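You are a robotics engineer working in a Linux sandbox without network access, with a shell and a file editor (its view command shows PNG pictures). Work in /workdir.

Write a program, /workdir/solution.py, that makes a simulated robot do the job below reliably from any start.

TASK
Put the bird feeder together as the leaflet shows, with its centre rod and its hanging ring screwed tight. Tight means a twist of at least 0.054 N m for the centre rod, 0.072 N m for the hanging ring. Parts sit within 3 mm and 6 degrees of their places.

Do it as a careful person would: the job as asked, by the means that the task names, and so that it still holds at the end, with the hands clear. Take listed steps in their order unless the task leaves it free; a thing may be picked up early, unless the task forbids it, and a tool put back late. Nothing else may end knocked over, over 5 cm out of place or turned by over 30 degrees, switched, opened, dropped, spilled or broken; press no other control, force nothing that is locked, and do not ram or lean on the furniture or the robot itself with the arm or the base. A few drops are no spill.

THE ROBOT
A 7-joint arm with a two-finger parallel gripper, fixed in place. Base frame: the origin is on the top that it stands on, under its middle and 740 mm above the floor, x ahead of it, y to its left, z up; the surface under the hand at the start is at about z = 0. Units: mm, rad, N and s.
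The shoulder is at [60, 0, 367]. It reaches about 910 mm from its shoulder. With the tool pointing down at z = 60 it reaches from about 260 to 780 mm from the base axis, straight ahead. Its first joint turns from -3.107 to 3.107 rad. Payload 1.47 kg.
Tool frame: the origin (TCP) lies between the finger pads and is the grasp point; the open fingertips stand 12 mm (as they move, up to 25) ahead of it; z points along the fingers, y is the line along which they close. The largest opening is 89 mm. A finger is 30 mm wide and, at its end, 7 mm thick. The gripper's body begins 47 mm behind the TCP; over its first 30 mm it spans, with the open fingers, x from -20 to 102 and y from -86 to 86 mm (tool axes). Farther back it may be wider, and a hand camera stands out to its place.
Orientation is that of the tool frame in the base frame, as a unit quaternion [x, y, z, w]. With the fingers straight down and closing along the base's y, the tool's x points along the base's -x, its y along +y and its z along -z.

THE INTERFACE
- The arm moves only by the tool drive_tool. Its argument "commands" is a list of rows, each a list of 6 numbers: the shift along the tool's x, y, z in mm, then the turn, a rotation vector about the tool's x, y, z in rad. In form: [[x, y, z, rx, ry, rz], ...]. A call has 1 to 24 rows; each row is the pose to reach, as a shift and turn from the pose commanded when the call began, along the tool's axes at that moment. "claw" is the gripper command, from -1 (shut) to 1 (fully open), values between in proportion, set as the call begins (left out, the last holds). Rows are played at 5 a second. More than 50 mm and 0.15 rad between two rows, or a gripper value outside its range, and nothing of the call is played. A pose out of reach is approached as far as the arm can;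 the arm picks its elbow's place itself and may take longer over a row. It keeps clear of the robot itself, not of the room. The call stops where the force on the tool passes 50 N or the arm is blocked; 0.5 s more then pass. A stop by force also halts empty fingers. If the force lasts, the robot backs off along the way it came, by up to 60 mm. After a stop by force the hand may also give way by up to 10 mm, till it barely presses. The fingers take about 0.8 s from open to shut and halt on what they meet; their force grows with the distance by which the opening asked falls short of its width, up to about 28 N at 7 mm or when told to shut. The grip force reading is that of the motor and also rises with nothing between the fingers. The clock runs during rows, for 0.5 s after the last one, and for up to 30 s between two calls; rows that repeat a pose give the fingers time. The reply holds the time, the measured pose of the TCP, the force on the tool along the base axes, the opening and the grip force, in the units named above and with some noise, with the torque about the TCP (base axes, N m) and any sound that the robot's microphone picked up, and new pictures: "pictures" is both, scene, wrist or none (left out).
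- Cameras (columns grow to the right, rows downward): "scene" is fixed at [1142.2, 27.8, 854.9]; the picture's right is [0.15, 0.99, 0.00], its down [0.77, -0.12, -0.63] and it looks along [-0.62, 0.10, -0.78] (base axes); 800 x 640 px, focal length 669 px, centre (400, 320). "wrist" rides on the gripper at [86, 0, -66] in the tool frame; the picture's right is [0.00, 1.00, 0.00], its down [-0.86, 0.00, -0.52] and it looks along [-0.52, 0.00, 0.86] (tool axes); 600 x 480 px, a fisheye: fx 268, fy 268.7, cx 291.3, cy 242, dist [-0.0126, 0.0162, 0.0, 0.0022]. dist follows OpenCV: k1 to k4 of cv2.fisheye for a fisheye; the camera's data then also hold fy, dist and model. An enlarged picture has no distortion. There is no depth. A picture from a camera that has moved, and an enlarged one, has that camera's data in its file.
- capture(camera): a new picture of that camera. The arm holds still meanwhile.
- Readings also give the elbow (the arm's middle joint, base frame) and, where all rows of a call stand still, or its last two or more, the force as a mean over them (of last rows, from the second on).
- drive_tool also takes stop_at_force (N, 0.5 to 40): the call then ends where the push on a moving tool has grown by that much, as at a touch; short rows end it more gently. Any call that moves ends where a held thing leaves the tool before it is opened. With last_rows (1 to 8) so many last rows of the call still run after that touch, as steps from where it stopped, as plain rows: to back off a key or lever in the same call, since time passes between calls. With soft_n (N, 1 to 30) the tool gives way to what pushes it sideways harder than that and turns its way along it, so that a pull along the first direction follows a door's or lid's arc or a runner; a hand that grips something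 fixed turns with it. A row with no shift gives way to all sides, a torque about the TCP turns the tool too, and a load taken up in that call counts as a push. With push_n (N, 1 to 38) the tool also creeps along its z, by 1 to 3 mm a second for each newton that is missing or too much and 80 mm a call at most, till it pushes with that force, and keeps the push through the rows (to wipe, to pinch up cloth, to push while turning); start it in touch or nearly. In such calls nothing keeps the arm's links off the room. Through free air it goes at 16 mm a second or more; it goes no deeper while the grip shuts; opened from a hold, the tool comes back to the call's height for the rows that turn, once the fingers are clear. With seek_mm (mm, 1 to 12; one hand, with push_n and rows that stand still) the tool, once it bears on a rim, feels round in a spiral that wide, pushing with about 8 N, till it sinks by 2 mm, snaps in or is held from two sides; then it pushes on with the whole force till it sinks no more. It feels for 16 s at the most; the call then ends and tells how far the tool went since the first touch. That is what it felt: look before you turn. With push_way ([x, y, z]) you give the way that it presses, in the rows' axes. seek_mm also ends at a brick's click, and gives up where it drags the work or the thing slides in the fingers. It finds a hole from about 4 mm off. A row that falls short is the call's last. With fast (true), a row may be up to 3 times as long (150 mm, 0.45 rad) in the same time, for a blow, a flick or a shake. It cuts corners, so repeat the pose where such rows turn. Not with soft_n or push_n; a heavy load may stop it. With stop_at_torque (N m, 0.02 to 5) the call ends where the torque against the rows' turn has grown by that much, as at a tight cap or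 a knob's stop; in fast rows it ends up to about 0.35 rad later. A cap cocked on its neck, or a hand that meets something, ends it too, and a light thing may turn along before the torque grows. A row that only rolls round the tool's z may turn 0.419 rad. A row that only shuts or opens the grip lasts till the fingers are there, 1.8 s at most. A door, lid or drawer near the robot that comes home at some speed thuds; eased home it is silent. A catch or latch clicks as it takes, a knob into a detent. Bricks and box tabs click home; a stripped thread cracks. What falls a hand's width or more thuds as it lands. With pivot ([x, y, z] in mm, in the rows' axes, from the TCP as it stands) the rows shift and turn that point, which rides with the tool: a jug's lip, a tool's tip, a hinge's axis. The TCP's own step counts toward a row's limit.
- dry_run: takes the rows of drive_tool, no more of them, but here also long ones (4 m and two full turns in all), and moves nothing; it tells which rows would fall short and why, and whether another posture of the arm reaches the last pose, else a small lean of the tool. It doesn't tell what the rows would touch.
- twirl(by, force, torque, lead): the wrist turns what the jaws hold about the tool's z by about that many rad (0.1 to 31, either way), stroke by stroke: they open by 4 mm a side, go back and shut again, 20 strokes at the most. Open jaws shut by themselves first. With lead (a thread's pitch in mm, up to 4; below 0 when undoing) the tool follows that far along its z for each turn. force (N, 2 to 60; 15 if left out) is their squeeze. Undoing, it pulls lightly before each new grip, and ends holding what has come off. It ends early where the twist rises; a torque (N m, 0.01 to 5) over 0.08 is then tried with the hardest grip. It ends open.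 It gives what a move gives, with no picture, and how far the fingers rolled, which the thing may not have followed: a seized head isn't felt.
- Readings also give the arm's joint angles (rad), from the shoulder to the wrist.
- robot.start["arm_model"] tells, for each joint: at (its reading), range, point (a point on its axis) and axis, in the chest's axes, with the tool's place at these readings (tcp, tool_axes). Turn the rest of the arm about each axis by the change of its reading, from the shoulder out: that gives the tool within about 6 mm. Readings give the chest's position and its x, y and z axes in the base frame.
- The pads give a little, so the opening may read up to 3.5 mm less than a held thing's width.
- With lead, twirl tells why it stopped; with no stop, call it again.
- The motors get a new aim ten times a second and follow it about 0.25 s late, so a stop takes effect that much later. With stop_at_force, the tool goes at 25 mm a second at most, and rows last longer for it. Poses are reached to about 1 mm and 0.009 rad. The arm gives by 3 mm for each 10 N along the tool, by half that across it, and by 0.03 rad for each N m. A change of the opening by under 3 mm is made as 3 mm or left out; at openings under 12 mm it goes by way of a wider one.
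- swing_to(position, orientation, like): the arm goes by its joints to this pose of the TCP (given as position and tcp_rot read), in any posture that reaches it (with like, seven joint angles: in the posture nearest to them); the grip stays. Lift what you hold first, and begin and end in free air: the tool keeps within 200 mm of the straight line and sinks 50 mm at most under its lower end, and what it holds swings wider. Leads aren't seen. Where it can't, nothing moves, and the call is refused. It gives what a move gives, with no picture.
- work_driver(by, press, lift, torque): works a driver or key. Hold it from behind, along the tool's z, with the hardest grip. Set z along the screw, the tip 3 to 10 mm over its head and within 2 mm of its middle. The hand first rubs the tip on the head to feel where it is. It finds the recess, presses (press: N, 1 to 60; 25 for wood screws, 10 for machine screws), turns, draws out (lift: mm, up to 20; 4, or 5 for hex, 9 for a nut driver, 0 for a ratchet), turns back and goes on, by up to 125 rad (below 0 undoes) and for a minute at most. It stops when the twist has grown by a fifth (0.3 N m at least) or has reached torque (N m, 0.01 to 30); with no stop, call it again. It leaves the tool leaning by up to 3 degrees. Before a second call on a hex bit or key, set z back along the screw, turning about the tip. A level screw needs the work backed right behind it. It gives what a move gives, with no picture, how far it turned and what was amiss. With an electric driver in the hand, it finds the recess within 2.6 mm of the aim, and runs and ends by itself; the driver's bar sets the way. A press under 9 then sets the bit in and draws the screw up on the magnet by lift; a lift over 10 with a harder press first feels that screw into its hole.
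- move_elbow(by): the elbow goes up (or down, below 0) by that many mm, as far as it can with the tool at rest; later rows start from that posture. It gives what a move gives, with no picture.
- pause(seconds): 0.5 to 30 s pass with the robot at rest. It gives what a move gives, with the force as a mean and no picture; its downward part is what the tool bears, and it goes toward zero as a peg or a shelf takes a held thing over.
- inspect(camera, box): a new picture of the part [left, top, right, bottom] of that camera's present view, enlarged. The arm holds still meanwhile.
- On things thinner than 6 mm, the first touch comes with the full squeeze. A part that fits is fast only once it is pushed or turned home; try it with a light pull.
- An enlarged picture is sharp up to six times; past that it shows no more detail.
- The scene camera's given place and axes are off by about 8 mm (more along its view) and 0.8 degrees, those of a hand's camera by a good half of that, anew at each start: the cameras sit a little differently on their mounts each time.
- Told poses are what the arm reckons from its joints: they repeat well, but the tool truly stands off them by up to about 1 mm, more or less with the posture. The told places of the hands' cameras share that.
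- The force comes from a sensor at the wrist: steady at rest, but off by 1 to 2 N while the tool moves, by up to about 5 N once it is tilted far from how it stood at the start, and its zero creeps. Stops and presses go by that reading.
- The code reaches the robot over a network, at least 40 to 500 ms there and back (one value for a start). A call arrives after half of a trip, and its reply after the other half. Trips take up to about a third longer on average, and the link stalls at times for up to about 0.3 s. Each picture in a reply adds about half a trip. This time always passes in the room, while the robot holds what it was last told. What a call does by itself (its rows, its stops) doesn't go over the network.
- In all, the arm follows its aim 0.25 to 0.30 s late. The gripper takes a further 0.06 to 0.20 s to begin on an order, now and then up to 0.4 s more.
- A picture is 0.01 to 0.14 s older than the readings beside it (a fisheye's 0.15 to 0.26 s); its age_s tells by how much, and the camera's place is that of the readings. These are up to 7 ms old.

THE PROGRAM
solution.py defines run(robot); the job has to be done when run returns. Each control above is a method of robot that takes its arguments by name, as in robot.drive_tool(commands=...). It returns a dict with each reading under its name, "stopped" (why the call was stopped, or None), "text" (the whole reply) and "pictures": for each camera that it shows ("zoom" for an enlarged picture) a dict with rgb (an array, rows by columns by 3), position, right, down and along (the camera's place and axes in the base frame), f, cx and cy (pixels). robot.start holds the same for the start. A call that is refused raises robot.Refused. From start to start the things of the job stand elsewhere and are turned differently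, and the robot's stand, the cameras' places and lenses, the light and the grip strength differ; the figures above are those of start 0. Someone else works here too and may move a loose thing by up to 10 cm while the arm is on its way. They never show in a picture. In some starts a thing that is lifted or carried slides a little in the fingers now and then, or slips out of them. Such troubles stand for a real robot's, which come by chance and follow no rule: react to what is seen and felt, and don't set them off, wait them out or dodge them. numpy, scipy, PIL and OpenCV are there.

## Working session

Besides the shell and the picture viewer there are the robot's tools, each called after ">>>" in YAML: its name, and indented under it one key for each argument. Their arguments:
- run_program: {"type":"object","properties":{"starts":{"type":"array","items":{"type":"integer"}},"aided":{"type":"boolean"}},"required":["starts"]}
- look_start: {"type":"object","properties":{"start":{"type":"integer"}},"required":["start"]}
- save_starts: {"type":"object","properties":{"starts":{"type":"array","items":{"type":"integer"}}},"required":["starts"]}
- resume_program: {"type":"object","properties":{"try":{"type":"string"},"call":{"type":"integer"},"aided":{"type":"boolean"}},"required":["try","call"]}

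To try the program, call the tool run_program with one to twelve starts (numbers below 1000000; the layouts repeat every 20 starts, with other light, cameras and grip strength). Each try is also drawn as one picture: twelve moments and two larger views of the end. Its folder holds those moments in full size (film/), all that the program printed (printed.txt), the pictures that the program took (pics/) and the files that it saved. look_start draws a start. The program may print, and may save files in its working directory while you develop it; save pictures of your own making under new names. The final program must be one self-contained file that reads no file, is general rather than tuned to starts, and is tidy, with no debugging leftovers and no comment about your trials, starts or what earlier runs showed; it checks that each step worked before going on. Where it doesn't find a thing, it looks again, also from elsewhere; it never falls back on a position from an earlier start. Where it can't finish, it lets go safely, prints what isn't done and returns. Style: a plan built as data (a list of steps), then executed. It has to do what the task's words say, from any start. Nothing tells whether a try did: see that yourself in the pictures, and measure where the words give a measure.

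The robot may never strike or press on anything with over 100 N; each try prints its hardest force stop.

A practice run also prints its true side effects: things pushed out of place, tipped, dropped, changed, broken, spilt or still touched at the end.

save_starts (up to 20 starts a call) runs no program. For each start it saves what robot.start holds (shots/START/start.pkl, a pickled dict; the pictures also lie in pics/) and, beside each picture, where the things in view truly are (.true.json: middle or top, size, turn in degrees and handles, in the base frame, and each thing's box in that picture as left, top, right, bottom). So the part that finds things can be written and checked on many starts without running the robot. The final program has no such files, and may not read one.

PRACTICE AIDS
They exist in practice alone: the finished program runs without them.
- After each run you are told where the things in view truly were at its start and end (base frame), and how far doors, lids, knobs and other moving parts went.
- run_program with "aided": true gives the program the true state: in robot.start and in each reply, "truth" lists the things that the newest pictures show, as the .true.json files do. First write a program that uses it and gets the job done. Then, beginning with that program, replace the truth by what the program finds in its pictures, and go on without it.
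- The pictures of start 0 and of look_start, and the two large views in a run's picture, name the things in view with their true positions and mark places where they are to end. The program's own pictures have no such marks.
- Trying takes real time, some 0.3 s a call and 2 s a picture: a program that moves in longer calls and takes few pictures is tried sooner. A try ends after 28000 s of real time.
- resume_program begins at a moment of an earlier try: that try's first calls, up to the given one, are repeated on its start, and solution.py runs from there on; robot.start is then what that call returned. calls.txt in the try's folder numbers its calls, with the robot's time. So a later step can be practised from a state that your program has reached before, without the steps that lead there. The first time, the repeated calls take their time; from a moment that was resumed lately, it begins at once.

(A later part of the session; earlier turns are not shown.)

```bash
cd /workdir; cat src/c_vision.py src/d_arm.py
```

```text
# ---------------------------------------------------------------- seeing

class View:
    """A picture with the pose of its camera (x right, y down, z ahead); tint is the table's colour in it."""

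    def __init__(self, picture, tool=None, mount=None, covers=(), tint=(-0.08, 0.08, 0)):
        self.rgb, self.tint = picture["rgb"], tint
        self.focal = np.array([picture["f"], picture.get("fy", picture["f"])])
        self.middle = np.array([picture["cx"], picture["cy"]])
        self.bend = picture.get("dist") if picture.get("model") == "fisheye" else None
        self.size = np.array(self.rgb.shape[1::-1])
        self.tool, self.covers = tool, list(covers)
        self.pose = told_pose(picture) if tool is None else tool @ mount
        self.tones = np.sqrt(self.rgb.astype(np.float32) + 4) * 16
        self.tones *= 170 / np.percentile(self.tones, 75)
        self.cache = {}
        self.open = self.inside(np.dstack(np.meshgrid(*map(np.arange, self.size)))).astype(np.float32)

    @property
    def eye(self):
        return self.pose[:3, 3]

    def pixels(self, local):
        """Picture places of points given in the camera's frame."""
        if self.bend is None:
            flat = local[..., :2] / np.maximum(local[..., 2:], 1e-3)
        else:
            out = norm(local[..., :2], axis=-1, keepdims=True) + 1e-9
            angle = np.arctan2(out, local[..., 2:])
            flat = local[..., :2] / out * angle * np.polyval([*self.bend[::-1], 1], angle ** 2)
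        return self.middle + self.focal * flat

    def project(self, points):
        return self.pixels((points - self.eye) @ self.pose[:3, :3])

    def inside(self, pixels, margin=4):
        within = ((pixels > margin) & (pixels < self.size - 1 - margin)).all(-1)
        if self.bend is not None:
            within &= norm(pixels - self.middle, axis=-1) < 1.07 * self.focal[0] - margin
        return within

    def scale(self, point):
        """Pixels to a millimetre at a point."""
        offset = point - self.eye
        return self.focal[0] / max(norm(offset) if self.bend is not None else offset @ self.pose[:3, 2], 1.0)

    def blurred(self, sigma):
        sigma = round(max(sigma, 0.8), 1)
        if sigma not in self.cache:
            self.cache[sigma] = cv2.GaussianBlur(self.tones, (0, 0), sigma)
        return self.cache[sigma]

    def colours(self):
        """Red and blue against green, and the brightness against the picture's, as logarithms."""
        logs = np.log(cv2.GaussianBlur(self.rgb.astype(np.float32), (0, 0), 1.0) + 6)
        green = logs[..., 1:2]
        return np.concatenate([logs[..., [0, 2]] - green, green - np.percentile(green, 65)], -1)

    def likeness(self, kind):
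        """From 0 to 1, how much each pixel has the colour of a kind of part."""
        if kind not in self.cache:
            middle, spread = COLOURS[kind]
            self.cache[kind] = np.exp(-0.5 * (((self.colours() - self.tint - middle) / spread) ** 2).sum(-1)).astype(np.float32)
        return self.cache[kind]

    def without(self, bodies):
        """A copy in which a search passes over the bodies."""
        view = copy.copy(self)
        view.open = self.open.copy()
        for body in (*self.covers, *bodies):
            for solid in body.shape.solids:
                local = carry(inv(self.pose) @ body.pose, solid.points)
                local = local[local[:, 2] > 0.3 * norm(local, axis=1)]
                if len(local) > 2 and solid.vertices[:, 2].max() > body.shape.floor:
                    hull = cv2.convexHull(self.pixels(local).round().astype(np.int32))
                    cv2.fillConvexPoly(view.open, hull, 0)
                    cv2.polylines(view.open, [hull], True, 0, 2)
        return view

    def sees(self, points, covers=()):
        seen = self.inside(self.project(points))
        for body in (*self.covers, *covers):
            if not body.shape.clear and seen.any():
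                seen[seen] = ~body.hides(points[seen], self.eye)
        return seen


def told_pose(picture):
    u, _, v = np.linalg.svd(np.array([picture["right"], picture["down"], picture["along"]]).T)
    return pose(picture["position"], u @ v)


def sample(image, pixels):
    """The image's values at any array of picture places."""
    flat = np.clip(pixels, -1e4, 1e4).reshape(-1, 2).astype(np.float32)
    grid = np.resize(flat, (len(flat) // 2048 + 1, 2048, 2))
    values = cv2.remap(image, grid, None, cv2.INTER_LINEAR, borderMode=cv2.BORDER_REPLICATE)
    return values.reshape(grid.shape[0] * 2048, -1)[:len(flat)].reshape(*pixels.shape[:-1], -1)


def visible_edges(body, view, covers, spacing=6.0):
    """The body's edge points that the view shows, with their normals in the picture."""
    eye = carry(inv(body.pose), view.eye)
    points, ways = body.shape.outline(eye, max(spacing / view.scale(body.centre), 0.8))
    shown = ~body.shape.hides(points, eye)
    points, ways = carry(body.pose, points[shown]), ways[shown] @ body.pose[:3, :3].T
    shown = view.sees(points, covers) & (abs((unit(points - view.eye) * ways).sum(1)) < 0.985)
    points, ways = points[shown], ways[shown]
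    course = unit(view.project(points + 0.1 * ways) - view.project(points))
    return points, course[:, ::-1] * (-1, 1)


@dataclass
class Match:
    """Edge points of a body and where one view shows edges next to them."""
    points: np.ndarray
    normals: np.ndarray
    pixels: np.ndarray
    weights: np.ndarray
    scale: float

    def misses(self, view, points):
        return ((view.project(points) - self.pixels) * self.normals).sum(-1) / self.scale


def match_edges(body, view, covers, window):
    points, normals = visible_edges(body, view, covers)
    scale = view.scale(body.centre)
    if not len(points):
        return Match(points, normals, normals, np.zeros(0), scale)
    pixels, reach = view.project(points), max(window * scale, 1.5)
    steps = np.arange(-reach - 1, reach + 1.01, 0.5)
    across = pixels[:, None] + steps[:, None] * normals[:, None]
    course = (normals[:, ::-1] * (1, -1))[:, None]
    profile = np.mean([sample(view.blurred(0.8), across + k * course) for k in (-2, 0, 2)], 0)
    slope, steps = norm(profile[:, 2:] - profile[:, :-2], axis=2), steps[1:-1]
    peaks = (slope[:, 1:-1] >= slope[:, 2:]) & (slope[:, 1:-1] >= slope[:, :-2])
    merit = peaks * np.sqrt(slope[:, 1:-1]) * np.exp(-0.85 * (steps[1:-1] / reach) ** 2)
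    best, rows = merit.argmax(1) + 1, np.arange(len(points))
    before, top, after = (slope[rows, best + k] for k in (-1, 0, 1))
    offset = steps[best] + np.clip(0.25 * (before - after) / np.minimum(before - 2 * top + after, -1e-6), -0.3, 0.3)
    weights = np.clip((top - 1.8) / 4, 0, 1) * (merit.max(1) > 0)
    return Match(points, normals, pixels + offset[:, None] * normals, weights, scale)


def borne_out(body, views, covers=(), within=0.6):
    """For each visible point of the body's outline, whether the picture has an edge there."""
    hits = []
    for view in views:
        match = match_edges(body, view, covers, 2 * within)
        near = abs(match.misses(view, match.points)) < max(within, 0.8 / match.scale)
        hits.append(np.minimum(2 * match.weights, 1) * near)
    return np.concatenate(hits)


def support(body, views, covers=(), within=0.6):
    """The share of the body's visible outline that the pictures bear out."""
    hits = borne_out(body, views, covers, within)
    return hits.sum() / max(len(hits), 25)


def fit_outlines(sightings, placed, size, windows, first=None):
    """Fits some numbers, each expected near 0 with a spread of 1, to edges in pictures.

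    sightings holds (shape, view, covers); placed(numbers) gives the pose of each shape.
    first holds the poses at which edges are sought the first time, if other than these.
    """
    change = np.zeros(size)
    for window in windows:
        poses, first = first or placed(change), None
        matches = [match_edges(Body(shape, at), view, covers, window) for (shape, view, covers), at in zip(sightings, poses)]
        points = [carry(inv(at), match.points) for at, match in zip(poses, matches)]
        trust = np.concatenate([match.weights * min(1.0, 40 / (len(match.points) + 1)) for match in matches]) / 0.2 ** 2
        if len(trust) < 6:
            break

        def misses(numbers):
            return np.concatenate([match.misses(view, carry(at, local)) for match, (_, view, _), at, local
                                   in zip(matches, sightings, placed(numbers), points)])

        for _ in range(4):
            miss = misses(change)
            slopes = np.array([(misses(change + 1e-3 * step) - miss) / 1e-3 for step in np.eye(size)]).T
            weights = trust / (1 + (miss / max(0.35 * window, np.median(abs(miss)))) ** 2)
            change -= np.linalg.solve(slopes.T * weights @ slopes + np.eye(size), slopes.T @ (weights * miss) + change)
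    return change


def nudge(numbers, freedom):
    change = numbers * np.array(freedom, float)
    return pose(change[:3], change[3:])


def common_move(bodies, views, freedom, covers, axes, windows=(1.6, 1.1, 0.8, 0.6)):
    """The one rigid move that best fits the outlines of all the bodies to the pictures.

    freedom holds the expected errors in three shifts and three turns along axes.
    """
    def move(numbers):
        return axes @ nudge(numbers, freedom) @ inv(axes)

    def placed(numbers):
        shift = move(numbers)
        return [shift @ body.pose for body in bodies for _ in views]

    sightings = [(body.shape, view, [*covers, *(other for other in bodies if other is not body)])
                 for body in bodies for view in views]
    return move(fit_outlines(sightings, placed, 6, windows))


def refine(body, views, freedom, covers=(), axes=None, **options):
    """The body, moved to fit the pictures; axes are the base frame's, at its middle, if left out."""
    axes = pose(body.centre) if axes is None else axes
    return Body(body.shape, common_move([body], views, freedom, covers, axes, **options) @ body.pose)


def contrast(body, views, covers, shifts, step):
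    """For each shift of the body, how strongly the pictures change across its outline."""
    total, count = np.zeros(len(shifts)), 0
    for view in views:
        reach = max(0.6 * step * view.scale(body.centre), 1.2)
        points, normals = visible_edges(body, view, covers, max(7.0, 2 * reach))
        if len(points):
            pixels, image = view.project(points + shifts[:, None]), view.blurred(0.45 * reach)
            change = norm(sample(image, pixels + reach * normals) - sample(image, pixels - reach * normals), axis=2)
            total += (change / (change + 14) * sample(view.open, pixels)[..., 0]).sum(1)
            count += len(points)
    return total / max(count, 20)


def grid(reach, step):
    count = int(np.ceil(reach / step - 1e-6))
    return np.arange(-count, count + 1) * step


def plane_grid(reach, step):
    x, y = np.meshgrid(grid(reach[0], step), grid(reach[1], step))
    return np.stack([x, y, 0 * x], -1)


def search(body, views, reach, swing=0.0, covers=(), axes=None, finest=1.0):
    """Slides and turns the body in the x-y plane of axes to where its outline shows best."""
    axes = pose(body.centre) if axes is None else axes
    step = max(finest, reach / 10, body.shape.radius * swing / 24)
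    while True:
        shifts, best = plane_grid((reach, reach), step).reshape(-1, 3) @ axes[:3, :3].T, (-1, None)
        for angle in grid(swing, 1.5 * step / body.shape.radius):
            turned = Body(body.shape, axes @ spin(angle) @ inv(axes) @ body.pose)
            scores = contrast(turned, views, covers, shifts, step)
            best = max(best, (scores.max(), shifted(turned.pose, shifts[scores.argmax()])), key=lambda b: b[0])
        axes = shifted(axes, carry(best[1], body.shape.centre) - body.centre)
        body = Body(body.shape, best[1])
        if step <= finest:
            return body
        reach, swing = 1.5 * step, min(swing, 2 * step / body.shape.radius)
        step = max(finest, step / 2.5)


def greenest_spot(views):
    """Where on the table the pictures show the largest patch of the base's green."""
    points, green = plane_grid((700, 900), 6.0) + (400, 0, 14), 0
    for view in views:
        pixels = view.project(points)
        green = green + sample(view.likeness("base"), pixels)[..., 0] * view.inside(pixels)
    green = cv2.GaussianBlur(green.astype(np.float32), (0, 0), 7.5)
    return points.reshape(-1, 3)[green.argmax()] * (1, 1, 0)


def colouring(body, views, kind, shifts=np.zeros((1, 3))):
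    """For each shift of the body, how much its inside has the colour of its kind in every picture."""
    points = carry(body.pose, body.shape.core) + shifts[:, None]
    shares = [sample(view.likeness(kind) * view.open, view.project(points))[..., 0].mean(1) for view in views]
    return np.mean(shares, 0)


def resting(kind, tilt, yaw, place):
    """A loose part tipped about its x axis, with its middle over a place on which it rests."""
    body = Body(SHAPES[kind], spin(yaw) @ pose(rotation=(tilt, 0, 0)))
    body.pose = shifted(body.pose, place - (*body.centre[:2], body.vertices[:, 2].min()))
    return body


def hunt(kind, views, middle, reach, tilts):
    """The likeliest places of a loose part within reach of a point, as (score, body)."""
    shape, step = SHAPES[kind], 4.0
    shifts, finds = plane_grid((reach, reach), step).reshape(-1, 3), []
    for tilt in tilts:
        period = 2 * np.pi if tilt else 2 * np.pi / len(KINDS[kind].turns)
        for yaw in np.arange(0, period, min(1.6 * step / shape.radius, 0.5)):
            body = resting(kind, tilt, yaw, middle)
            colour = 0.15 + colouring(body, views, kind, shifts)
            near = np.argsort(-colour)[:len(shifts) // (1 if kind in ("pane", "rod") else 12)]
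            scores = colour[near] * contrast(body, views, (), shifts[near], step) ** 2
            finds += [(scores[k], Body(shape, shifted(body.pose, shifts[near[k]]))) for k in np.argsort(-scores)[:6]]
    chosen = []
    for score, body in sorted(finds, key=lambda find: -find[0]):
        if len(chosen) < 5 and not any(alike(body, other) for _, other in chosen):
            chosen.append((score, body))
    return chosen


def alike(a, b):
    return norm(a.centre - b.centre) < 0.5 * a.shape.radius and a.pose[:3, 2] @ b.pose[:3, 2] > 0.7


def lean_into_place(body, views, covers, reach=10.0, swing=0.35):
    """Fits a part that may lie in any way, searching plane by plane before the fine fit."""
    for scale in (1.0, 0.5):
        for roll, yaw in ((0, 0), (np.pi / 2, 0), (np.pi / 2, np.pi / 2)):
            axes = pose(body.centre, (0, 0, heading(body.pose) + yaw)) @ pose(rotation=(roll, 0, 0))
            body = search(body, views, scale * reach, scale * swing, covers, axes)
            body.pose = raised(body.pose, max(-body.vertices[:, 2].min(), 0))
    return refine(body, views, (2, 2, 2, 0.06, 0.06, 0.06), covers)

# ---------------------------------------------------------------- the arm

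WIDEST = 89.0
LINK_RADIUS = 58.0
LINE, SWING = "line", "swing"
ROUGHLY_KNOWN = {"leaflet": 12.0, "stand": 5.0}


class Joints:
    """The arm's model: where its tool and links stand at given joint angles."""

    def __init__(self, start):
        model = start["arm_model"]
        chest = pose(start["chest position"], np.array(start["chest axes"]).T)
        self.points = carry(chest, model["point"])
        self.axes = unit(np.array(model["axis"]) @ chest[:3, :3].T)
        self.tool = chest @ pose(model["tcp"], np.array(model["tool_axes"]).T)
        self.at = np.array(model["at"])
        self.low, self.high = np.array(model["range"]).T + [[0.08], [-0.08]]

    def forward(self, angles):
        """The tool's pose, and a point and the direction of each joint's axis."""
        rotation, shift, points, axes = np.eye(3), np.zeros(3), [], []
        for point, axis, angle in zip(self.points, self.axes, angles - self.at):
            points.append(rotation @ point + shift)
            axes.append(rotation @ axis)
            rotation = rotation @ turn(axis * angle)
            shift = points[-1] - rotation @ point
        return pose(shift, rotation) @ self.tool, np.array(points), np.array(axes)

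    def bearing(self, point):
        return np.arctan2(*(point - self.points[0])[1::-1])

    def wrist_turn(self, tool):
        """About how far the last joint stands from its middle at a tool pose."""
        level = turn(np.cross(tool[:3, 2], -UP)) @ tool[:3, :3]
        return wrap(self.bearing(carry(tool, (0, 0, -200))) - heading(level))

    def solve(self, tool):
        """Joint angles for a tool pose with the elbow and the forearm about upright, or None."""
        angles = np.array([self.bearing(carry(tool, (0, 0, -200))), 0, 0, 2.1, 0, 1.1, self.wrist_turn(tool)])
        upright = np.diag([0, 0, 0.02, 0, 0.012, 0, 0])
        for _ in range(25):
            now, points, axes = self.forward(angles)
            miss = np.r_[(tool - now)[:3, 3] / 300, cv2.Rodrigues(tool[:3, :3] @ now[:3, :3].T)[0][:, 0]]
            slopes = np.r_[np.cross(axes, now[:3, 3] - points).T / 300, axes.T, upright]
            step = np.linalg.solve(slopes.T @ slopes + 1e-4 * np.eye(7), slopes.T @ np.r_[miss, -upright @ angles])
            if norm(miss) < 3e-3 and norm(step) < 0.03:
                return angles
            angles = np.clip(angles + step * min(1.0, 0.5 / norm(step)), self.low, self.high)
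        return None

    def strain(self, angles):
        """How awkward a posture is: near a joint's end, stretched out or twisted."""
        room = np.minimum(angles - self.low, self.high - angles)
        return np.maximum(0.45 - room, 0).sum() + max(0.75 - angles[3], 0) + 0.1 * (angles[2] ** 2 + angles[4] ** 2)

    def links(self, angles):
        """Points along the middle of the arm, from the shoulder to the wrist."""
        tool, points, _ = self.forward(angles)
        chain = [points[1], points[2], points[3], points[5], carry(tool, (0, 0, -245)), carry(tool, (0, 0, -170))]
        return np.vstack([along(a, b, 30) for a, b in zip(chain, chain[1:])])


def between(start, goal, share):
    """The pose at a share of the straight way from start to goal."""
    return start @ pose(share * carry(inv(start), goal[:3, 3]), share * turn_of(inv(start) @ goal))


class Slipped(Trouble):
    """The part in the fingers has left them."""


class Arm:
    """Moves the arm, works the fingers and takes pictures."""

    def __init__(self, robot):
        self.robot = robot
        self.joints = Joints(robot.start)
        self.held, self.width = None, 0.0
        self.read(robot.start)
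        self.mount = inv(self.tool) @ told_pose(robot.start["pictures"]["wrist"])
        self.lens = View(robot.start["pictures"]["wrist"])
        self.tint = self.lens.tint

    def read(self, reply):
        self.tool = pose(reply["position"], Rotation.from_quat(reply["tcp_rot"]).as_matrix())
        self.angles = np.array(reply["joint angles"])
        self.opening = reply["finger_gap"]
        self.force, self.moment = np.array(reply["ft_force"]), np.array(reply["moment"])
        self.stopped = reply["stopped"]
        if self.held and (self.opening < self.width - min(4.5, 0.8 * self.width) or "left the" in (self.stopped or "")):
            self.held = None
            raise Slipped("the part slipped out of the fingers")
        return reply

    @property
    def hand(self):
        return Body(hand_shape(round(self.opening), camera=False), self.tool)

    @property
    def load(self):
        """The part in the fingers, where it is now."""
        return Body(self.held.shape, self.tool @ self.held.pose)

    def drive(self, rows, **options):
        rows = [[float(value) for value in row] for row in rows]
        return self.read(self.robot.drive_tool(commands=rows, **options))

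    def line(self, goal, stride=35.0, rest=1, **options):
        """Goes straight to a pose; tells whether it got there without a stop."""
        while True:
            change = inv(self.tool) @ goal
            row = np.r_[change[:3, 3], turn_of(change)]
            count = int(max(norm(row[:3]) / stride, norm(row[3:]) / 0.13)) + 1
            shares = np.minimum(np.arange(1, count + rest + 1) / count, 1)[:24]
            self.drive(np.outer(shares, row), **options)
            if self.stopped or shares[-1] == 1:
                return not self.stopped

    def rest(self):
        """Lets the arm come to rest, so that its readings hold for a picture."""
        self.drive([np.zeros(6)])

    def settle(self, goal, point=(0, 0, 0), within=0.25):
        """Goes to a pose and corrects until a point of the tool is where it should be."""
        self.line(goal)
        for _ in range(3):
            miss = carry(goal, point) - carry(self.tool, point)
            if self.stopped or norm(miss) < within:
                return
            self.line(shifted(self.tool, miss))

    def swing(self, goal, angles):
        orientation = Rotation.from_matrix(goal[:3, :3]).as_quat()
        self.read(self.robot.swing_to(position=goal[:3, 3].tolist(), orientation=orientation.tolist(), like=angles.tolist()))

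    def fingers(self, opening):
        self.drive([np.zeros(6)] * 2, claw=float(np.clip(2 * opening / WIDEST - 1, -1, 1)))

    def look(self, points=None, margin=12.0):
        """A picture of the hand camera, enlarged around the points if any are given."""
        picture = None
        if points is not None:
            lens = self.lens
            pixels = lens.pixels(carry(inv(self.tool @ self.mount), np.atleast_2d(points)))
            half = np.ptp(pixels, axis=0).max() / 2 + margin * lens.focal[0] / norm(np.atleast_2d(points).mean(0) - carry(self.tool, self.mount[:3, 3]))
            half = np.clip(half, 30, 190)
            middle = np.clip((pixels.min(0) + pixels.max(0)) / 2, half, lens.size - half)
            box = np.r_[middle - half, middle + half].astype(int).tolist()
            picture = self.robot.inspect(camera="wrist", box=box)["pictures"]["zoom"]
        picture = picture or self.robot.capture(camera="wrist")["pictures"]["wrist"]
        return View(picture, self.tool, self.mount, [self.hand], self.tint)


class Space:
    """What stands on the table, and the ways that keep clear of it."""

    def __init__(self, arm):
        self.arm, self.joints = arm, arm.joints
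        self.things = {name: Body(SHAPES[name], np.eye(4)) for name in ("stand", "mast")}

    def others(self, *names):
        return [body for name, body in self.things.items() if name not in names]

    def clear(self, body, margin, skip=()):
        """Whether a body keeps a margin from the table and the things, and more from the leaflet."""
        if body.vertices[:, 2].min() < min(margin, 10):
            return False
        for name, other in self.things.items():
            need = margin + ROUGHLY_KNOWN.get(name, 0)
            if name not in skip and gap_between(body, other, need) < need:
                return False
        return True

    def free(self, tool, angles, opening, held, margin, skip=()):
        """Whether the arm, the hand and its load are all clear at one pose."""
        links = self.joints.links(angles)
        tall = [body for name, body in self.things.items() if name in ("leaflet", "mast", "rod 1")]
        if min([links[:, 2].min()] + [body.distance(links).min() for body in tall]) < LINK_RADIUS + min(margin, 15):
            return False
        bodies = [Body(hand_shape(round(opening)), tool)] + ([Body(held.shape, tool @ held.pose)] if held else [])
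        return all(self.clear(body, margin, skip) for body in bodies)

    def leg(self, start, angles, goal):
        """How the arm can go from one pose to another: (manner, goal, its angles), or None."""
        ends = self.joints.solve(goal)
        if ends is None:
            return None
        straight = abs(ends - angles).max() < 0.7 and abs(angles[2]) < 0.35
        length = max(apart(start, goal), 200 * abs(ends - angles).max())
        for share in np.linspace(0, 1, int(length / 18) + 2)[1:]:
            now = angles + share * (ends - angles)
            tool = between(start, goal, share) if straight else self.joints.forward(now)[0]
            margin = np.clip(0.25 * length * min(share, 1 - share), 3, 12 if straight else 30)
            if not self.free(tool, now, self.arm.opening, self.arm.held, margin):
                return None
        return LINE if straight else SWING, goal, ends

    def routes(self, goal):
        """Clear ways to a pose, as lists of legs: the lowest and most direct first."""
        start, known = self.arm.tool, {}

        def exits(tool):
            lifts = [(h, raised(tool, h)) for h in (0, 50, 110, 180, 260)]
            return lifts + [(h + 30, tool @ pose((0, 0, -h))) for h in (70, 150) if tool[2, 2] > -0.98]

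        middles = [(0, None)] + [(cost + 150, tool) for cost, tool in self.waypoints(start, goal)]
        ways = itertools.product(enumerate(exits(start)), enumerate(middles), enumerate(exits(goal)))
        for way in sorted(ways, key=lambda way: sum(cost for _, (cost, _) in way)):
            stops = [((k, index), tool) for k, (index, (_, tool)) in enumerate(way) if index] + [("goal", goal)]
            legs, name, tool, angles = [], "start", start, self.arm.angles
            for next_name, next_tool in stops:
                if (name, next_name) not in known:
                    known[name, next_name] = self.leg(tool, angles, next_tool)
                if known[name, next_name] is None:
                    break
                legs.append(known[name, next_name])
                name, (_, tool, angles) = next_name, legs[-1]
            else:
                yield legs

    def waypoints(self, start, goal):
        """Poses high over the middle of the work, with the hand pointing down."""
        middle = self.things["base"].centre if "base" in self.things else start[:3, 3]
        bearing = self.joints.bearing(middle)
        yaw = bearing - (self.joints.wrist_turn(start) + self.joints.wrist_turn(goal)) / 2
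        place = self.joints.points[0][:2] + 420 * np.array([np.cos(bearing), np.sin(bearing)])
        return [(z - 350, pose((*place, z), pointing_down(yaw))) for z in (350, 430, 520)]

    def travel(self, goal):
        """Goes through free air to a pose; where the robot refuses a swing, it tries another way."""
        for refusals in range(4):
            legs = next(itertools.islice(self.routes(goal), 3 * refusals, None), None)
            if legs is None:
                break
            try:
                for manner, tool, angles in legs:
                    self.arm.swing(tool, angles) if manner == SWING else self.arm.line(tool, 45)
                    if self.arm.stopped or apart(self.arm.tool, tool) > 8:
                        raise Trouble(f"the arm stopped on its way: {self.arm.stopped}")
                return
            except self.arm.robot.Refused:
                dbg("swing refused", xyz(tool), angles)
                continue
        raise Trouble("there is no clear way for the arm")
```

```bash
cd /workdir; cat src/e_sight.py src/f_job.py src/z_run.py
```

```text
# ---------------------------------------------------------------- finding the things

# Where to look first for the things around the feeder base: in its frame, and how far around.
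AROUND_BASE = {"rack": ((220, -90, 0), 90), "tray": ((-260, -20, 0), 90), "leaflet": ((0, 200, 0), 130)}
FLAT = (3, 3, 0.2, 0.001, 0.001, 0.03)
STANDING = (2, 2, 0.4, 0.012, 0.012, 0.04)


def kind_of(name):
    return name.split()[0]


class Sight:
    """Looks for the things and keeps their places up to date."""

    def __init__(self, arm, space):
        self.arm, self.space, self.things = arm, space, space.things
        self.feeder = ["base"]

    def viewpoint(self, point, distance, side, pitch, earlier):
        """A free tool pose from which the hand camera faces a point, apart from earlier views."""
        joints, eye, ahead = self.arm.joints, self.arm.mount[:3, 3], self.arm.mount[:3, 2]
        options = itertools.product(np.arange(-2.0, 2.01, 0.25), (-0.3, 0, 0.25, 0.5, 0.75, 1.0), (1.0, 1.3, 1.7))
        screens = [self.things[name] for name in ("leaflet", "stand")]
        for turned, tilt, scale in sorted(options, key=lambda o: abs(o[0] - side) + 1.5 * abs(o[1] - pitch) + 2 * o[2]):
            axes = pointing_down(joints.bearing(point) + turned, tilt)
            tool = pose(point - axes @ (eye + scale * distance * ahead), axes)
            if any(unit(point - view.eye) @ axes @ ahead > np.cos(0.42) for view in earlier):
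                continue
            angles = joints.solve(tool)
            if (angles is not None and joints.strain(angles) < 0.25
                    and not any(body.hides(point[None], carry(tool, eye))[0] for body in screens)
                    and self.space.free(tool, angles, WIDEST, self.arm.held, 25)):
                return tool
        raise Trouble("no viewpoint is in reach")

    def views(self, points, distance, margin, sides, pitch=0.25):
        """Pictures of some points from several sides."""
        views, middle = [], (points.min(0) + points.max(0)) / 2
        for side in sides if self.arm.angles[6] * sides[0] < 0 else sides[::-1]:
            self.space.travel(self.viewpoint(middle, distance, side, pitch, views))
            self.arm.rest()
            views.append(self.arm.look(points, margin))
        return views

    def sketch(self):
        """Places the base, the trays and the leaflet roughly, from the fixed camera."""
        arm, shoulder = self.arm, pose(self.arm.joints.points[0])
        arm.line(raised(arm.tool, max(420 - arm.tool[2, 3], 0)))
        for swing in (0, 0.5, -1.0):
            if swing:
                self.space.travel(shoulder @ spin(swing) @ inv(shoulder) @ arm.tool)
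            views = [View(arm.robot.capture(camera="scene")["pictures"]["scene"], covers=[arm.hand])]
            base = search(Body(SHAPES["base"], pose(greenest_spot(views))), views, 25, np.pi / 4, finest=2)
            guesses = [{name: search(Body(SHAPES[name], base.pose @ spin(side) @ pose(place)), views, reach, 0.25, finest=3)
                        for name, (place, reach) in AROUND_BASE.items()} for side in QUARTERS]
            found = max(guesses, key=lambda guess: sum(support(body, views, within=2) for body in guess.values()))
            if min(support(body, views, within=2) for body in (base, found["rack"], found["tray"])) > 0.5:
                self.things.update(found, base=base)
                self.fill_holders()
                return views
        raise Trouble("the feeder base and the trays were not found")

    def fill_holders(self):
        for kind, holders in HOLDERS.items():
            for number, holder in enumerate(holders, 1):
                self.things[f"{kind} {number}"] = Body(SHAPES[kind], self.things["rack"].pose @ holder)

    def calibrate(self):
        """Finds how the hand camera really sits, from pictures of the base all around."""
        base, mount, views, apparent = self.things["base"], self.arm.mount, [], []
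        way = -1 if self.arm.angles[6] > 0 else 1
        for side, pitch, reach in ((1.9, 0, 45), (0.7, 0.5, 20), (-0.5, 0, 20), (-1.9, 0, 20)):
            views += self.views(base.vertices, 230, reach, [way * side], pitch)
            base = refine(search(base, views[-1:], reach, 0.08), views[-1:], (5, 5, 5, 0.01, 0.01, 0.03), windows=(3, 2, 1))
            if support(base, views[-1:]) < 0.4:
                raise Trouble("the feeder base is not where it was seen")
            apparent.append(base.pose)
            base = Body(base.shape, pose(base.pose[:3, 3] * (1, 1, 0), (0, 0, heading(base.pose))))

        def unpack(numbers):
            return mount @ nudge(numbers[:6], (6,) * 3 + (0.01,) * 3), base.pose @ nudge(numbers[6:], (9, 9, 0.15, 0, 0, 0.03))

        def placed(numbers):
            camera, place = unpack(numbers)
            return [view.pose @ inv(view.tool @ camera) @ place for view in views]

        numbers = fit_outlines([(base.shape, view, ()) for view in views], placed, 12, (1.0, 1.5, 1.0, 0.8), apparent)
        if min(support(Body(base.shape, at), [view], within=0.9) for at, view in zip(placed(numbers), views)) < 0.4:
            raise Trouble("the pictures of the feeder base do not agree")
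        self.arm.mount, place = unpack(numbers)
        table = sample(views[1].colours(), views[1].project(base.centre + 108 * around(UP, 60)))
        self.arm.tint = np.median(table, 0) * (1, 1, 0)
        shift = (place - self.things["base"].pose)[:3, 3] * (1, 1, 0)
        for body in self.space.others("stand", "mast", "base"):
            body.pose = shifted(body.pose, shift)
        self.things["base"].pose = place

    def survey(self):
        """Finds the base, the trays, the leaflet and every part."""
        scene = self.sketch()
        self.calibrate()
        for tray in ("rack", "tray"):
            body = self.things[tray]
            views = self.views(body.vertices, 370, 60, (1.0, -1.0))
            self.things[tray] = refine(search(body, views, 30, 0.08), views, FLAT)
            if support(self.things[tray], views, within=1.2) < 0.5:
                raise Trouble(f"the {tray} is not where it was seen")
            if tray == "rack":
                self.fill_holders()
                lost = [name for name in self.things if kind_of(name) in HOLDERS and not self.in_holder(name, views)]
            else:
                lost = [step.name for step in PLAN[::-1] if step.name not in self.things and kind_of(step.name) not in HOLDERS]
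            for name in lost:
                self.things.pop(name, None)
            for name in lost:
                self.spot(name, views, self.things[tray].centre, 230)
        self.align(scene[0])

    def align(self, view):
        """Corrects the fixed camera's pose by the known things, then places the leaflet with it."""
        known = [self.things[name] for name in ("base", "rack", "tray")]
        seen = [search(body, [view], 45, 0.06, finest=2).pose for body in known]
        axes = view.pose

        def placed(numbers):
            return [axes @ nudge(numbers, (8, 8, 12, 0.014, 0.014, 0.014)) @ inv(axes) @ body.pose for body in known]

        numbers = fit_outlines([(body.shape, view, ()) for body in known], placed, 6, (3, 3, 2), seen)
        view.pose = known[0].pose @ inv(placed(numbers)[0]) @ axes
        self.things["leaflet"] = search(self.things["leaflet"], [view], 35, 0.08, finest=2)

    def shows(self, name, body, views):
        """How well the pictures bear out a part's outline and colour, from 0 to 1."""
        colour = colouring(body, views, kind_of(name))[0]
        return support(body, views, self.space.others(name)) * min(0.4 + 2 * colour, 1)

    def in_holder(self, name, views):
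        body = refine(self.things[name], views, (0.7, 0.7, 0.3, 0.01, 0.01, 0.01), self.space.others(name))
        return self.shows(name, body, views) > 0.58

    def floor_at(self, point):
        """The height of what a loose part rests on there."""
        for name in ("rack", "tray", "base"):
            body = self.things[name]
            if body.distance((point * (1, 1, 0) + 2 * UP)[None])[0] < 0:
                return body.shape.floor
        return 0.0

    def fit_loose(self, name, body, views, reach):
        """Fits a loose part: one that stands rests on the floor under it, one that lies may lean."""
        covers = self.space.others(name)
        if lean(body.pose) > 0.3:
            return lean_into_place(body, views, covers, reach)
        body = Body(body.shape, raised(body.pose, self.floor_at(body.centre) - body.vertices[:, 2].min()))
        return refine(search(body, views, reach, 0.25, covers), views, STANDING, covers)

    def spot(self, name, views, middle, reach):
        """Searches pictures for a part whose place isn't known; tells whether it was found."""
        kind, bare = kind_of(name), [view.without(self.space.others(name)) for view in views]
        middle, best = middle * (1, 1, 0) + 3 * UP, (0, None)
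        for tilts in (KINDS[kind].tilts[:1], KINDS[kind].tilts[1:]):
            for _, body in hunt(kind, bare, middle, reach, rad(tilts))[:3]:
                body = self.fit_loose(name, body, bare, 9)
                best = max(best, (self.shows(name, body, bare), body), key=lambda find: find[0])
                dbg("spot", name, xyz(body.pose), round(self.shows(name, body, bare), 2))
                if best[0] > 0.8:
                    break
            if best[0] > 0.62 and kind not in HOLDERS:
                break
        if best[0] > 0.5:
            self.things[name] = best[1]
        return best[0] > 0.5

    def find(self, name, near):
        """Looks for a part around the given points, then all over the work."""
        self.things.pop(name, None)
        middles = [self.things[area].centre for area in ("base", "rack", "tray")]
        middles.sort(key=lambda middle: norm(middle - near[0]))
        for middle in (*near, *middles):
            middle = middle * (1, 1, 0) + 10 * UP
            views = self.views(middle + 180 * around(UP, 8), 370, 20, (1.0, -1.0))
            if self.spot(name, views, middle, 210):
                return
        raise Trouble(f"the {name} was not found")

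    def follow(self, names, views, reach=0.0, freedom=(1.5, 1.5, 0.5, 0.001, 0.001, 0.012)):
        """Moves a group of things together to fit the pictures; returns how well they then show."""
        bodies = [self.things[name] for name in names]
        covers = self.space.others(*names) + ([self.arm.load] if self.arm.held else [])
        axes = pose(bodies[0].centre)
        if reach:
            found = search(bodies[0], views, reach, reach / 200, covers + bodies[1:])
            move = found.pose @ inv(bodies[0].pose)
            bodies = [Body(body.shape, move @ body.pose) for body in bodies]
        move = common_move(bodies, views, freedom, covers, axes)
        bodies = [Body(body.shape, move @ body.pose) for body in bodies]
        shown = np.concatenate([borne_out(body, views, covers + [b for b in bodies if b is not body]) for body in bodies])
        return dict(zip(names, bodies)), shown.sum() / max(len(shown), 40)

    def measure_load(self, views):
        """Measures how the part sits in the fingers; returns how well it then shows."""
        load, covers = self.arm.load, self.space.others()
        pads = self.arm.tool @ pose((0, 0, fingertip(self.arm.opening) - 6), (np.pi / 2, 0, 0))
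        freedom = (1.5, 1.5, 0.25, 0.012, 0.012, 0.03)
        tries = [refine(body, views, freedom, covers, pads) for body in (load, search(load, views, 10, 0.2, covers, pads, 0.6))]
        scores = [support(body, views, covers) for body in tries]
        best = int(scores[1] > scores[0] + 0.05)
        dbg("load", np.array(scores), [np.r_[(inv(pads) @ b.pose @ inv(load.pose) @ pads)[:3, 3], np.degrees(turn_of(inv(pads) @ b.pose @ inv(load.pose) @ pads))] for b in tries[best:best + 1]])
        self.arm.held = Body(load.shape, inv(self.arm.tool) @ tries[best].pose)
        return scores[best]

# ---------------------------------------------------------------- choosing grips

HOVER = 62.0
ROOM = 5.0


@dataclass
class Place:
    """Where a part is to go: a pose in the frame of the first of its guides, under a mouth."""
    guides: list
    seat: np.ndarray
    mouth: float
    final: bool = False


@dataclass
class Move:
    """A way to move a part: its grip, and its pose at the start and at the place."""
    grip: Grip
    start: np.ndarray
    place: Place
    seat: np.ndarray


def open_width(grip):
    return min(grip.width + 2 * ROOM, WIDEST)


def backed(tool, distance):
    return tool @ pose((0, 0, -distance))


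class Planner:
    """Chooses a grip that is in reach and clear of everything, both where a part is and where it goes."""

    def __init__(self, space):
        self.space, self.joints, self.things = space, space.joints, space.things
        self.failed = []

    def effort(self, name, part, grip, lift):
        """The cost of having the hand on a part at a pose, lifting it, and leaving it; None if it can't."""
        tool, body, wide = part @ grip.tool, Body(SHAPES[kind_of(name)], part), open_width(grip)
        checks = [(tool, wide, 0.7), (raised(tool, lift), grip.width, 3), (backed(tool, HOVER), wide, 5), (tool, grip.width, 0.7)]
        checks += [(raised(tool, h), grip.width, 2) for h in np.arange(12, lift, 20)] + [(backed(tool, d), wide, 2) for d in (15, 35)]
        if tool[2, 2] > -0.45 or gap_between(Body(hand_shape(round(grip.width + 2)), tool), body, 0.5) < 0.5:
            return None
        postures = [self.joints.solve(at) for at, _, _ in checks[:3]]
        if any(angles is None for angles in postures) or np.ptp(postures, axis=0).max() > 0.9:
            return None
        for (at, opening, margin), angles in zip(checks, postures + postures[:1] * len(checks)):
            if not self.space.free(at, angles, opening, None, margin, [name]):
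                return None
        hand = Body(hand_shape(round(wide)), tool)
        room = min(gap_between(hand, other, 6) for other in self.space.others(name, "tray", "rack", "base"))
        distrust = sum(apart(tool, other) < 25 and norm(turn_of(inv(tool) @ other)) < 0.3 for other in self.failed)
        return 3 * max(map(self.joints.strain, postures)) + 0.15 * (6 - room) + 2 * distrust

    def cheapest(self, name, part, grip, lift):
        """The best of the turns that leave the part the same: its cost, and the part's pose so turned."""
        options = [part @ spin(angle) for angle in KINDS[kind_of(name)].turns]
        costs = [0.1 * self.joints.wrist_turn(option @ grip.tool) ** 2 for option in options]
        best = np.inf, None
        for k in np.argsort(costs):
            effort = self.effort(name, options[k], grip, lift) if costs[k] < best[0] - 0.05 else None
            if effort is not None and costs[k] + effort < best[0]:
                best = costs[k] + effort, options[k]
        return best

    def lift(self, name):
        """How far a part has to rise to be free of what it stands in."""
        body = self.things[name]
        return next((h for h in range(15, 190, 10) if self.space.clear(Body(body.shape, raised(body.pose, h)), 7, [name])), 25)

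    def choose(self, name, places):
        """The best move of a part to the first of the places that it can be brought to."""
        lift, picks = self.lift(name), {}
        for place in places:
            frame, best = self.things[place.guides[0]].pose, (np.inf, None)
            for k, grip in sorted(enumerate(KINDS[kind_of(name)].grips), key=lambda item: item[1].cost):
                if grip.cost < best[0] and not (place.final and grip.makeshift):
                    picks[k] = picks.get(k) or self.cheapest(name, self.things[name].pose, grip, lift)
                    if grip.cost + picks[k][0] < best[0]:
                        cost, seat = self.cheapest(name, frame @ place.seat, grip, place.mouth - place.seat[2, 3] + 14)
                        if grip.cost + picks[k][0] + cost < best[0]:
                            best = grip.cost + picks[k][0] + cost, Move(grip, picks[k][1], place, inv(frame) @ seat)
            if best[1]:
                dbg("choose", name, "cost %.2f" % best[0], "final", place.final, "pick", xyz(best[1].start @ best[1].grip.tool), "put", xyz(frame @ best[1].seat @ best[1].grip.tool))
                return best[1]
        raise Trouble(f"no grip of the {name} is in reach")


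# ---------------------------------------------------------------- the job

class Job:
    def __init__(self, robot):
        self.arm = Arm(robot)
        self.space = Space(self.arm)
        self.things = self.space.things
        self.sight = Sight(self.arm, self.space)
        self.planner = Planner(self.space)

    def places(self, step):
        """The part's seat, then places where it can be stood up for a better grip."""
        kind, feeder = kind_of(step.name), self.sight.feeder
        yield Place(feeder, step.seat, step.mouth, final=True)
        if kind == "perch":
            yield Place(feeder, raised(step.seat, step.mouth - step.seat[2, 3] - 8), step.mouth)
        elif kind in HOLDERS:
            for holder in HOLDERS[kind]:
                if self.vacant(step.name, self.things["rack"].pose @ holder, "rack"):
                    yield Place(["rack"], holder, TRAY_FLOOR + HOLDER_DEPTH[kind])
        else:
            tray, shoulder = self.things["tray"].pose, self.arm.joints.points[0]
            spots = [pose(point + TRAY_FLOOR * UP) for point in plane_grid((70, 105), 35).reshape(-1, 3)]
            for spot in sorted(spots, key=lambda spot: abs(norm(((tray @ spot)[:3, 3] - shoulder)[:2]) - 450))[:12]:
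                if self.vacant(step.name, raised(tray @ spot, 6), margin=5):
                    yield Place(["tray"], spot, TRAY_FLOOR + 2)

    def vacant(self, name, place, *skip, margin=2):
        return self.space.clear(Body(SHAPES[kind_of(name)], place), margin, [name, *skip])

    def pick(self, step):
        """Looks at the part from just above, takes it and lifts it clear."""
        arm, name = self.arm, step.name
        move = self.planner.choose(name, self.places(step))
        if abs(arm.opening - open_width(move.grip)) > 3:
            arm.fingers(open_width(move.grip))
        self.space.travel(backed(move.start @ move.grip.tool, HOVER))
        arm.rest()
        body, covers = Body(self.things[name].shape, move.start), self.space.others(name)
        views = [arm.look(body.vertices, 14)]
        seen = refine(search(body, views, 4, 0.05, covers), views, STANDING, covers)
        dbg("pick", name, "moved", (seen.pose - body.pose)[:3, 3], xyz(seen.pose), "shows %.2f" % self.sight.shows(name, seen, views))
        if self.sight.shows(name, seen, views) < 0.45:
            raise Trouble(f"the {name} is not where it was seen")
        self.things[name] = seen
        tool, lift = seen.pose @ move.grip.tool, self.planner.lift(name)
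        arm.line(backed(tool, 30))
        if not arm.line(tool, 6, stop_at_force=7) and apart(arm.tool, tool) > 2.5:
            arm.line(backed(tool, HOVER))
            raise Trouble(f"the fingers met something on the way to the {name}")
        arm.settle(tool, within=0.5)
        arm.fingers(0)
        dbg("gripped", arm.opening, arm.force)
        if not -min(3.8, 0.7 * move.grip.width) < arm.opening - move.grip.width < 2:
            arm.fingers(open_width(move.grip))
            arm.line(backed(tool, HOVER))
            raise Trouble(f"the fingers did not close on the {name}")
        held = inv(arm.tool) @ self.things.pop(name).pose
        held[1, 3] = inv(move.grip.tool)[1, 3]
        arm.held, arm.width = Body(seen.shape, held), move.grip.width
        arm.line(raised(arm.tool, lift), 8)
        dbg("lifted", arm.force)
        return move

    def aim(self, move):
        """Brings the part over its place and measures both; returns the pose it is to end in."""
        arm, place = self.arm, move.place
        entry = place.mouth - place.seat[2, 3]
        goal = self.things[place.guides[0]].pose @ move.seat
        self.space.travel(raised(goal @ inv(arm.held.pose), entry + 14))
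        arm.rest()
        mouth = raised(goal, entry)[:3, 3] + 30 * around(UP, 6)
        views = [arm.look(np.r_[arm.load.vertices, mouth], 10)]
        if self.sight.measure_load(views) < 0.4:
            raise Trouble("the part doesn't show in the fingers")
        bodies, shown = self.sight.follow(place.guides, views)
        dbg("guides %.2f" % shown, xyz(bodies[place.guides[0]].pose) - xyz(self.things[place.guides[0]].pose))
        self.things.update(bodies)
        return self.things[place.guides[0]].pose @ move.seat

    def height(self, goal):
        return (self.arm.load.pose - goal)[2, 3]

    def sink(self, goal, height, stride, force):
        """Lowers the part to a height over its seat; tells whether it got there without meeting anything."""
        done = self.arm.line(raised(goal @ inv(self.arm.held.pose), height), stride, rest=0, stop_at_force=force)
        dbg("sink", height, "->", (self.arm.load.pose - goal)[:3, 3], self.arm.force, self.arm.moment, self.arm.stopped)
        return done

    def put(self, step, move):
        arm, entry = self.arm, move.place.mouth - move.place.seat[2, 3]
        goal = self.aim(move)
        tool = goal @ inv(arm.held.pose)
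        arm.settle(raised(tool, entry + 3), arm.held.pose[:3, 3])
        if self.sink(goal, max(entry - 16, -6), 1.5, 6) and entry > 16 - 6:
            if entry < 34 or self.sink(goal, 12, 6, 6):
                self.sink(goal, -8, 1.5, 6)
        if step.twist and move.place.final:
            self.screw(step, goal)
        elif move.place.final:
            self.sink(goal, self.height(goal) - 8, 1.0, 12)
        part = arm.load
        arm.held = None
        arm.fingers(open_width(move.grip))
        self.things[step.name] = part
        arm.line(backed(arm.tool, 25), 8)
        arm.line(backed(arm.tool, HOVER - 25))
        arm.rest()
        views, covers = [arm.look(part.vertices, 20)], self.space.others(step.name)
        seen = refine(part, views, (1, 1, 1, 0.02, 0.02, 0.02), covers)
        dbg("put", step.name, "felt", xyz(inv(self.things["base"].pose) @ part.pose), "seen", xyz(inv(self.things["base"].pose) @ seen.pose), "%.2f" % support(seen, views, covers))
        self.things[step.name] = Body(part.shape, raised(goal, (seen.pose - goal)[2, 3]))
        if move.place.final:
            self.sight.feeder.append(step.name)

    def screw(self, step, goal):
        arm = self.arm
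        held, arm.held = arm.held, None
        for _ in range(5):
            arm.read(arm.robot.twirl(by=25, force=20, torque=step.twist, lead=1))
            dbg("twirl", arm.stopped, (arm.tool @ held.pose - goal)[:3, 3], arm.moment)
            if arm.stopped:
                break
        arm.held = held

    def fit(self, step):
        while step.name not in self.sight.feeder:
            self.put(step, self.pick(step))

def run(robot):
    job = Job(robot)
    job.sight.survey()
    for step in PLAN:
        job.fit(step)
```

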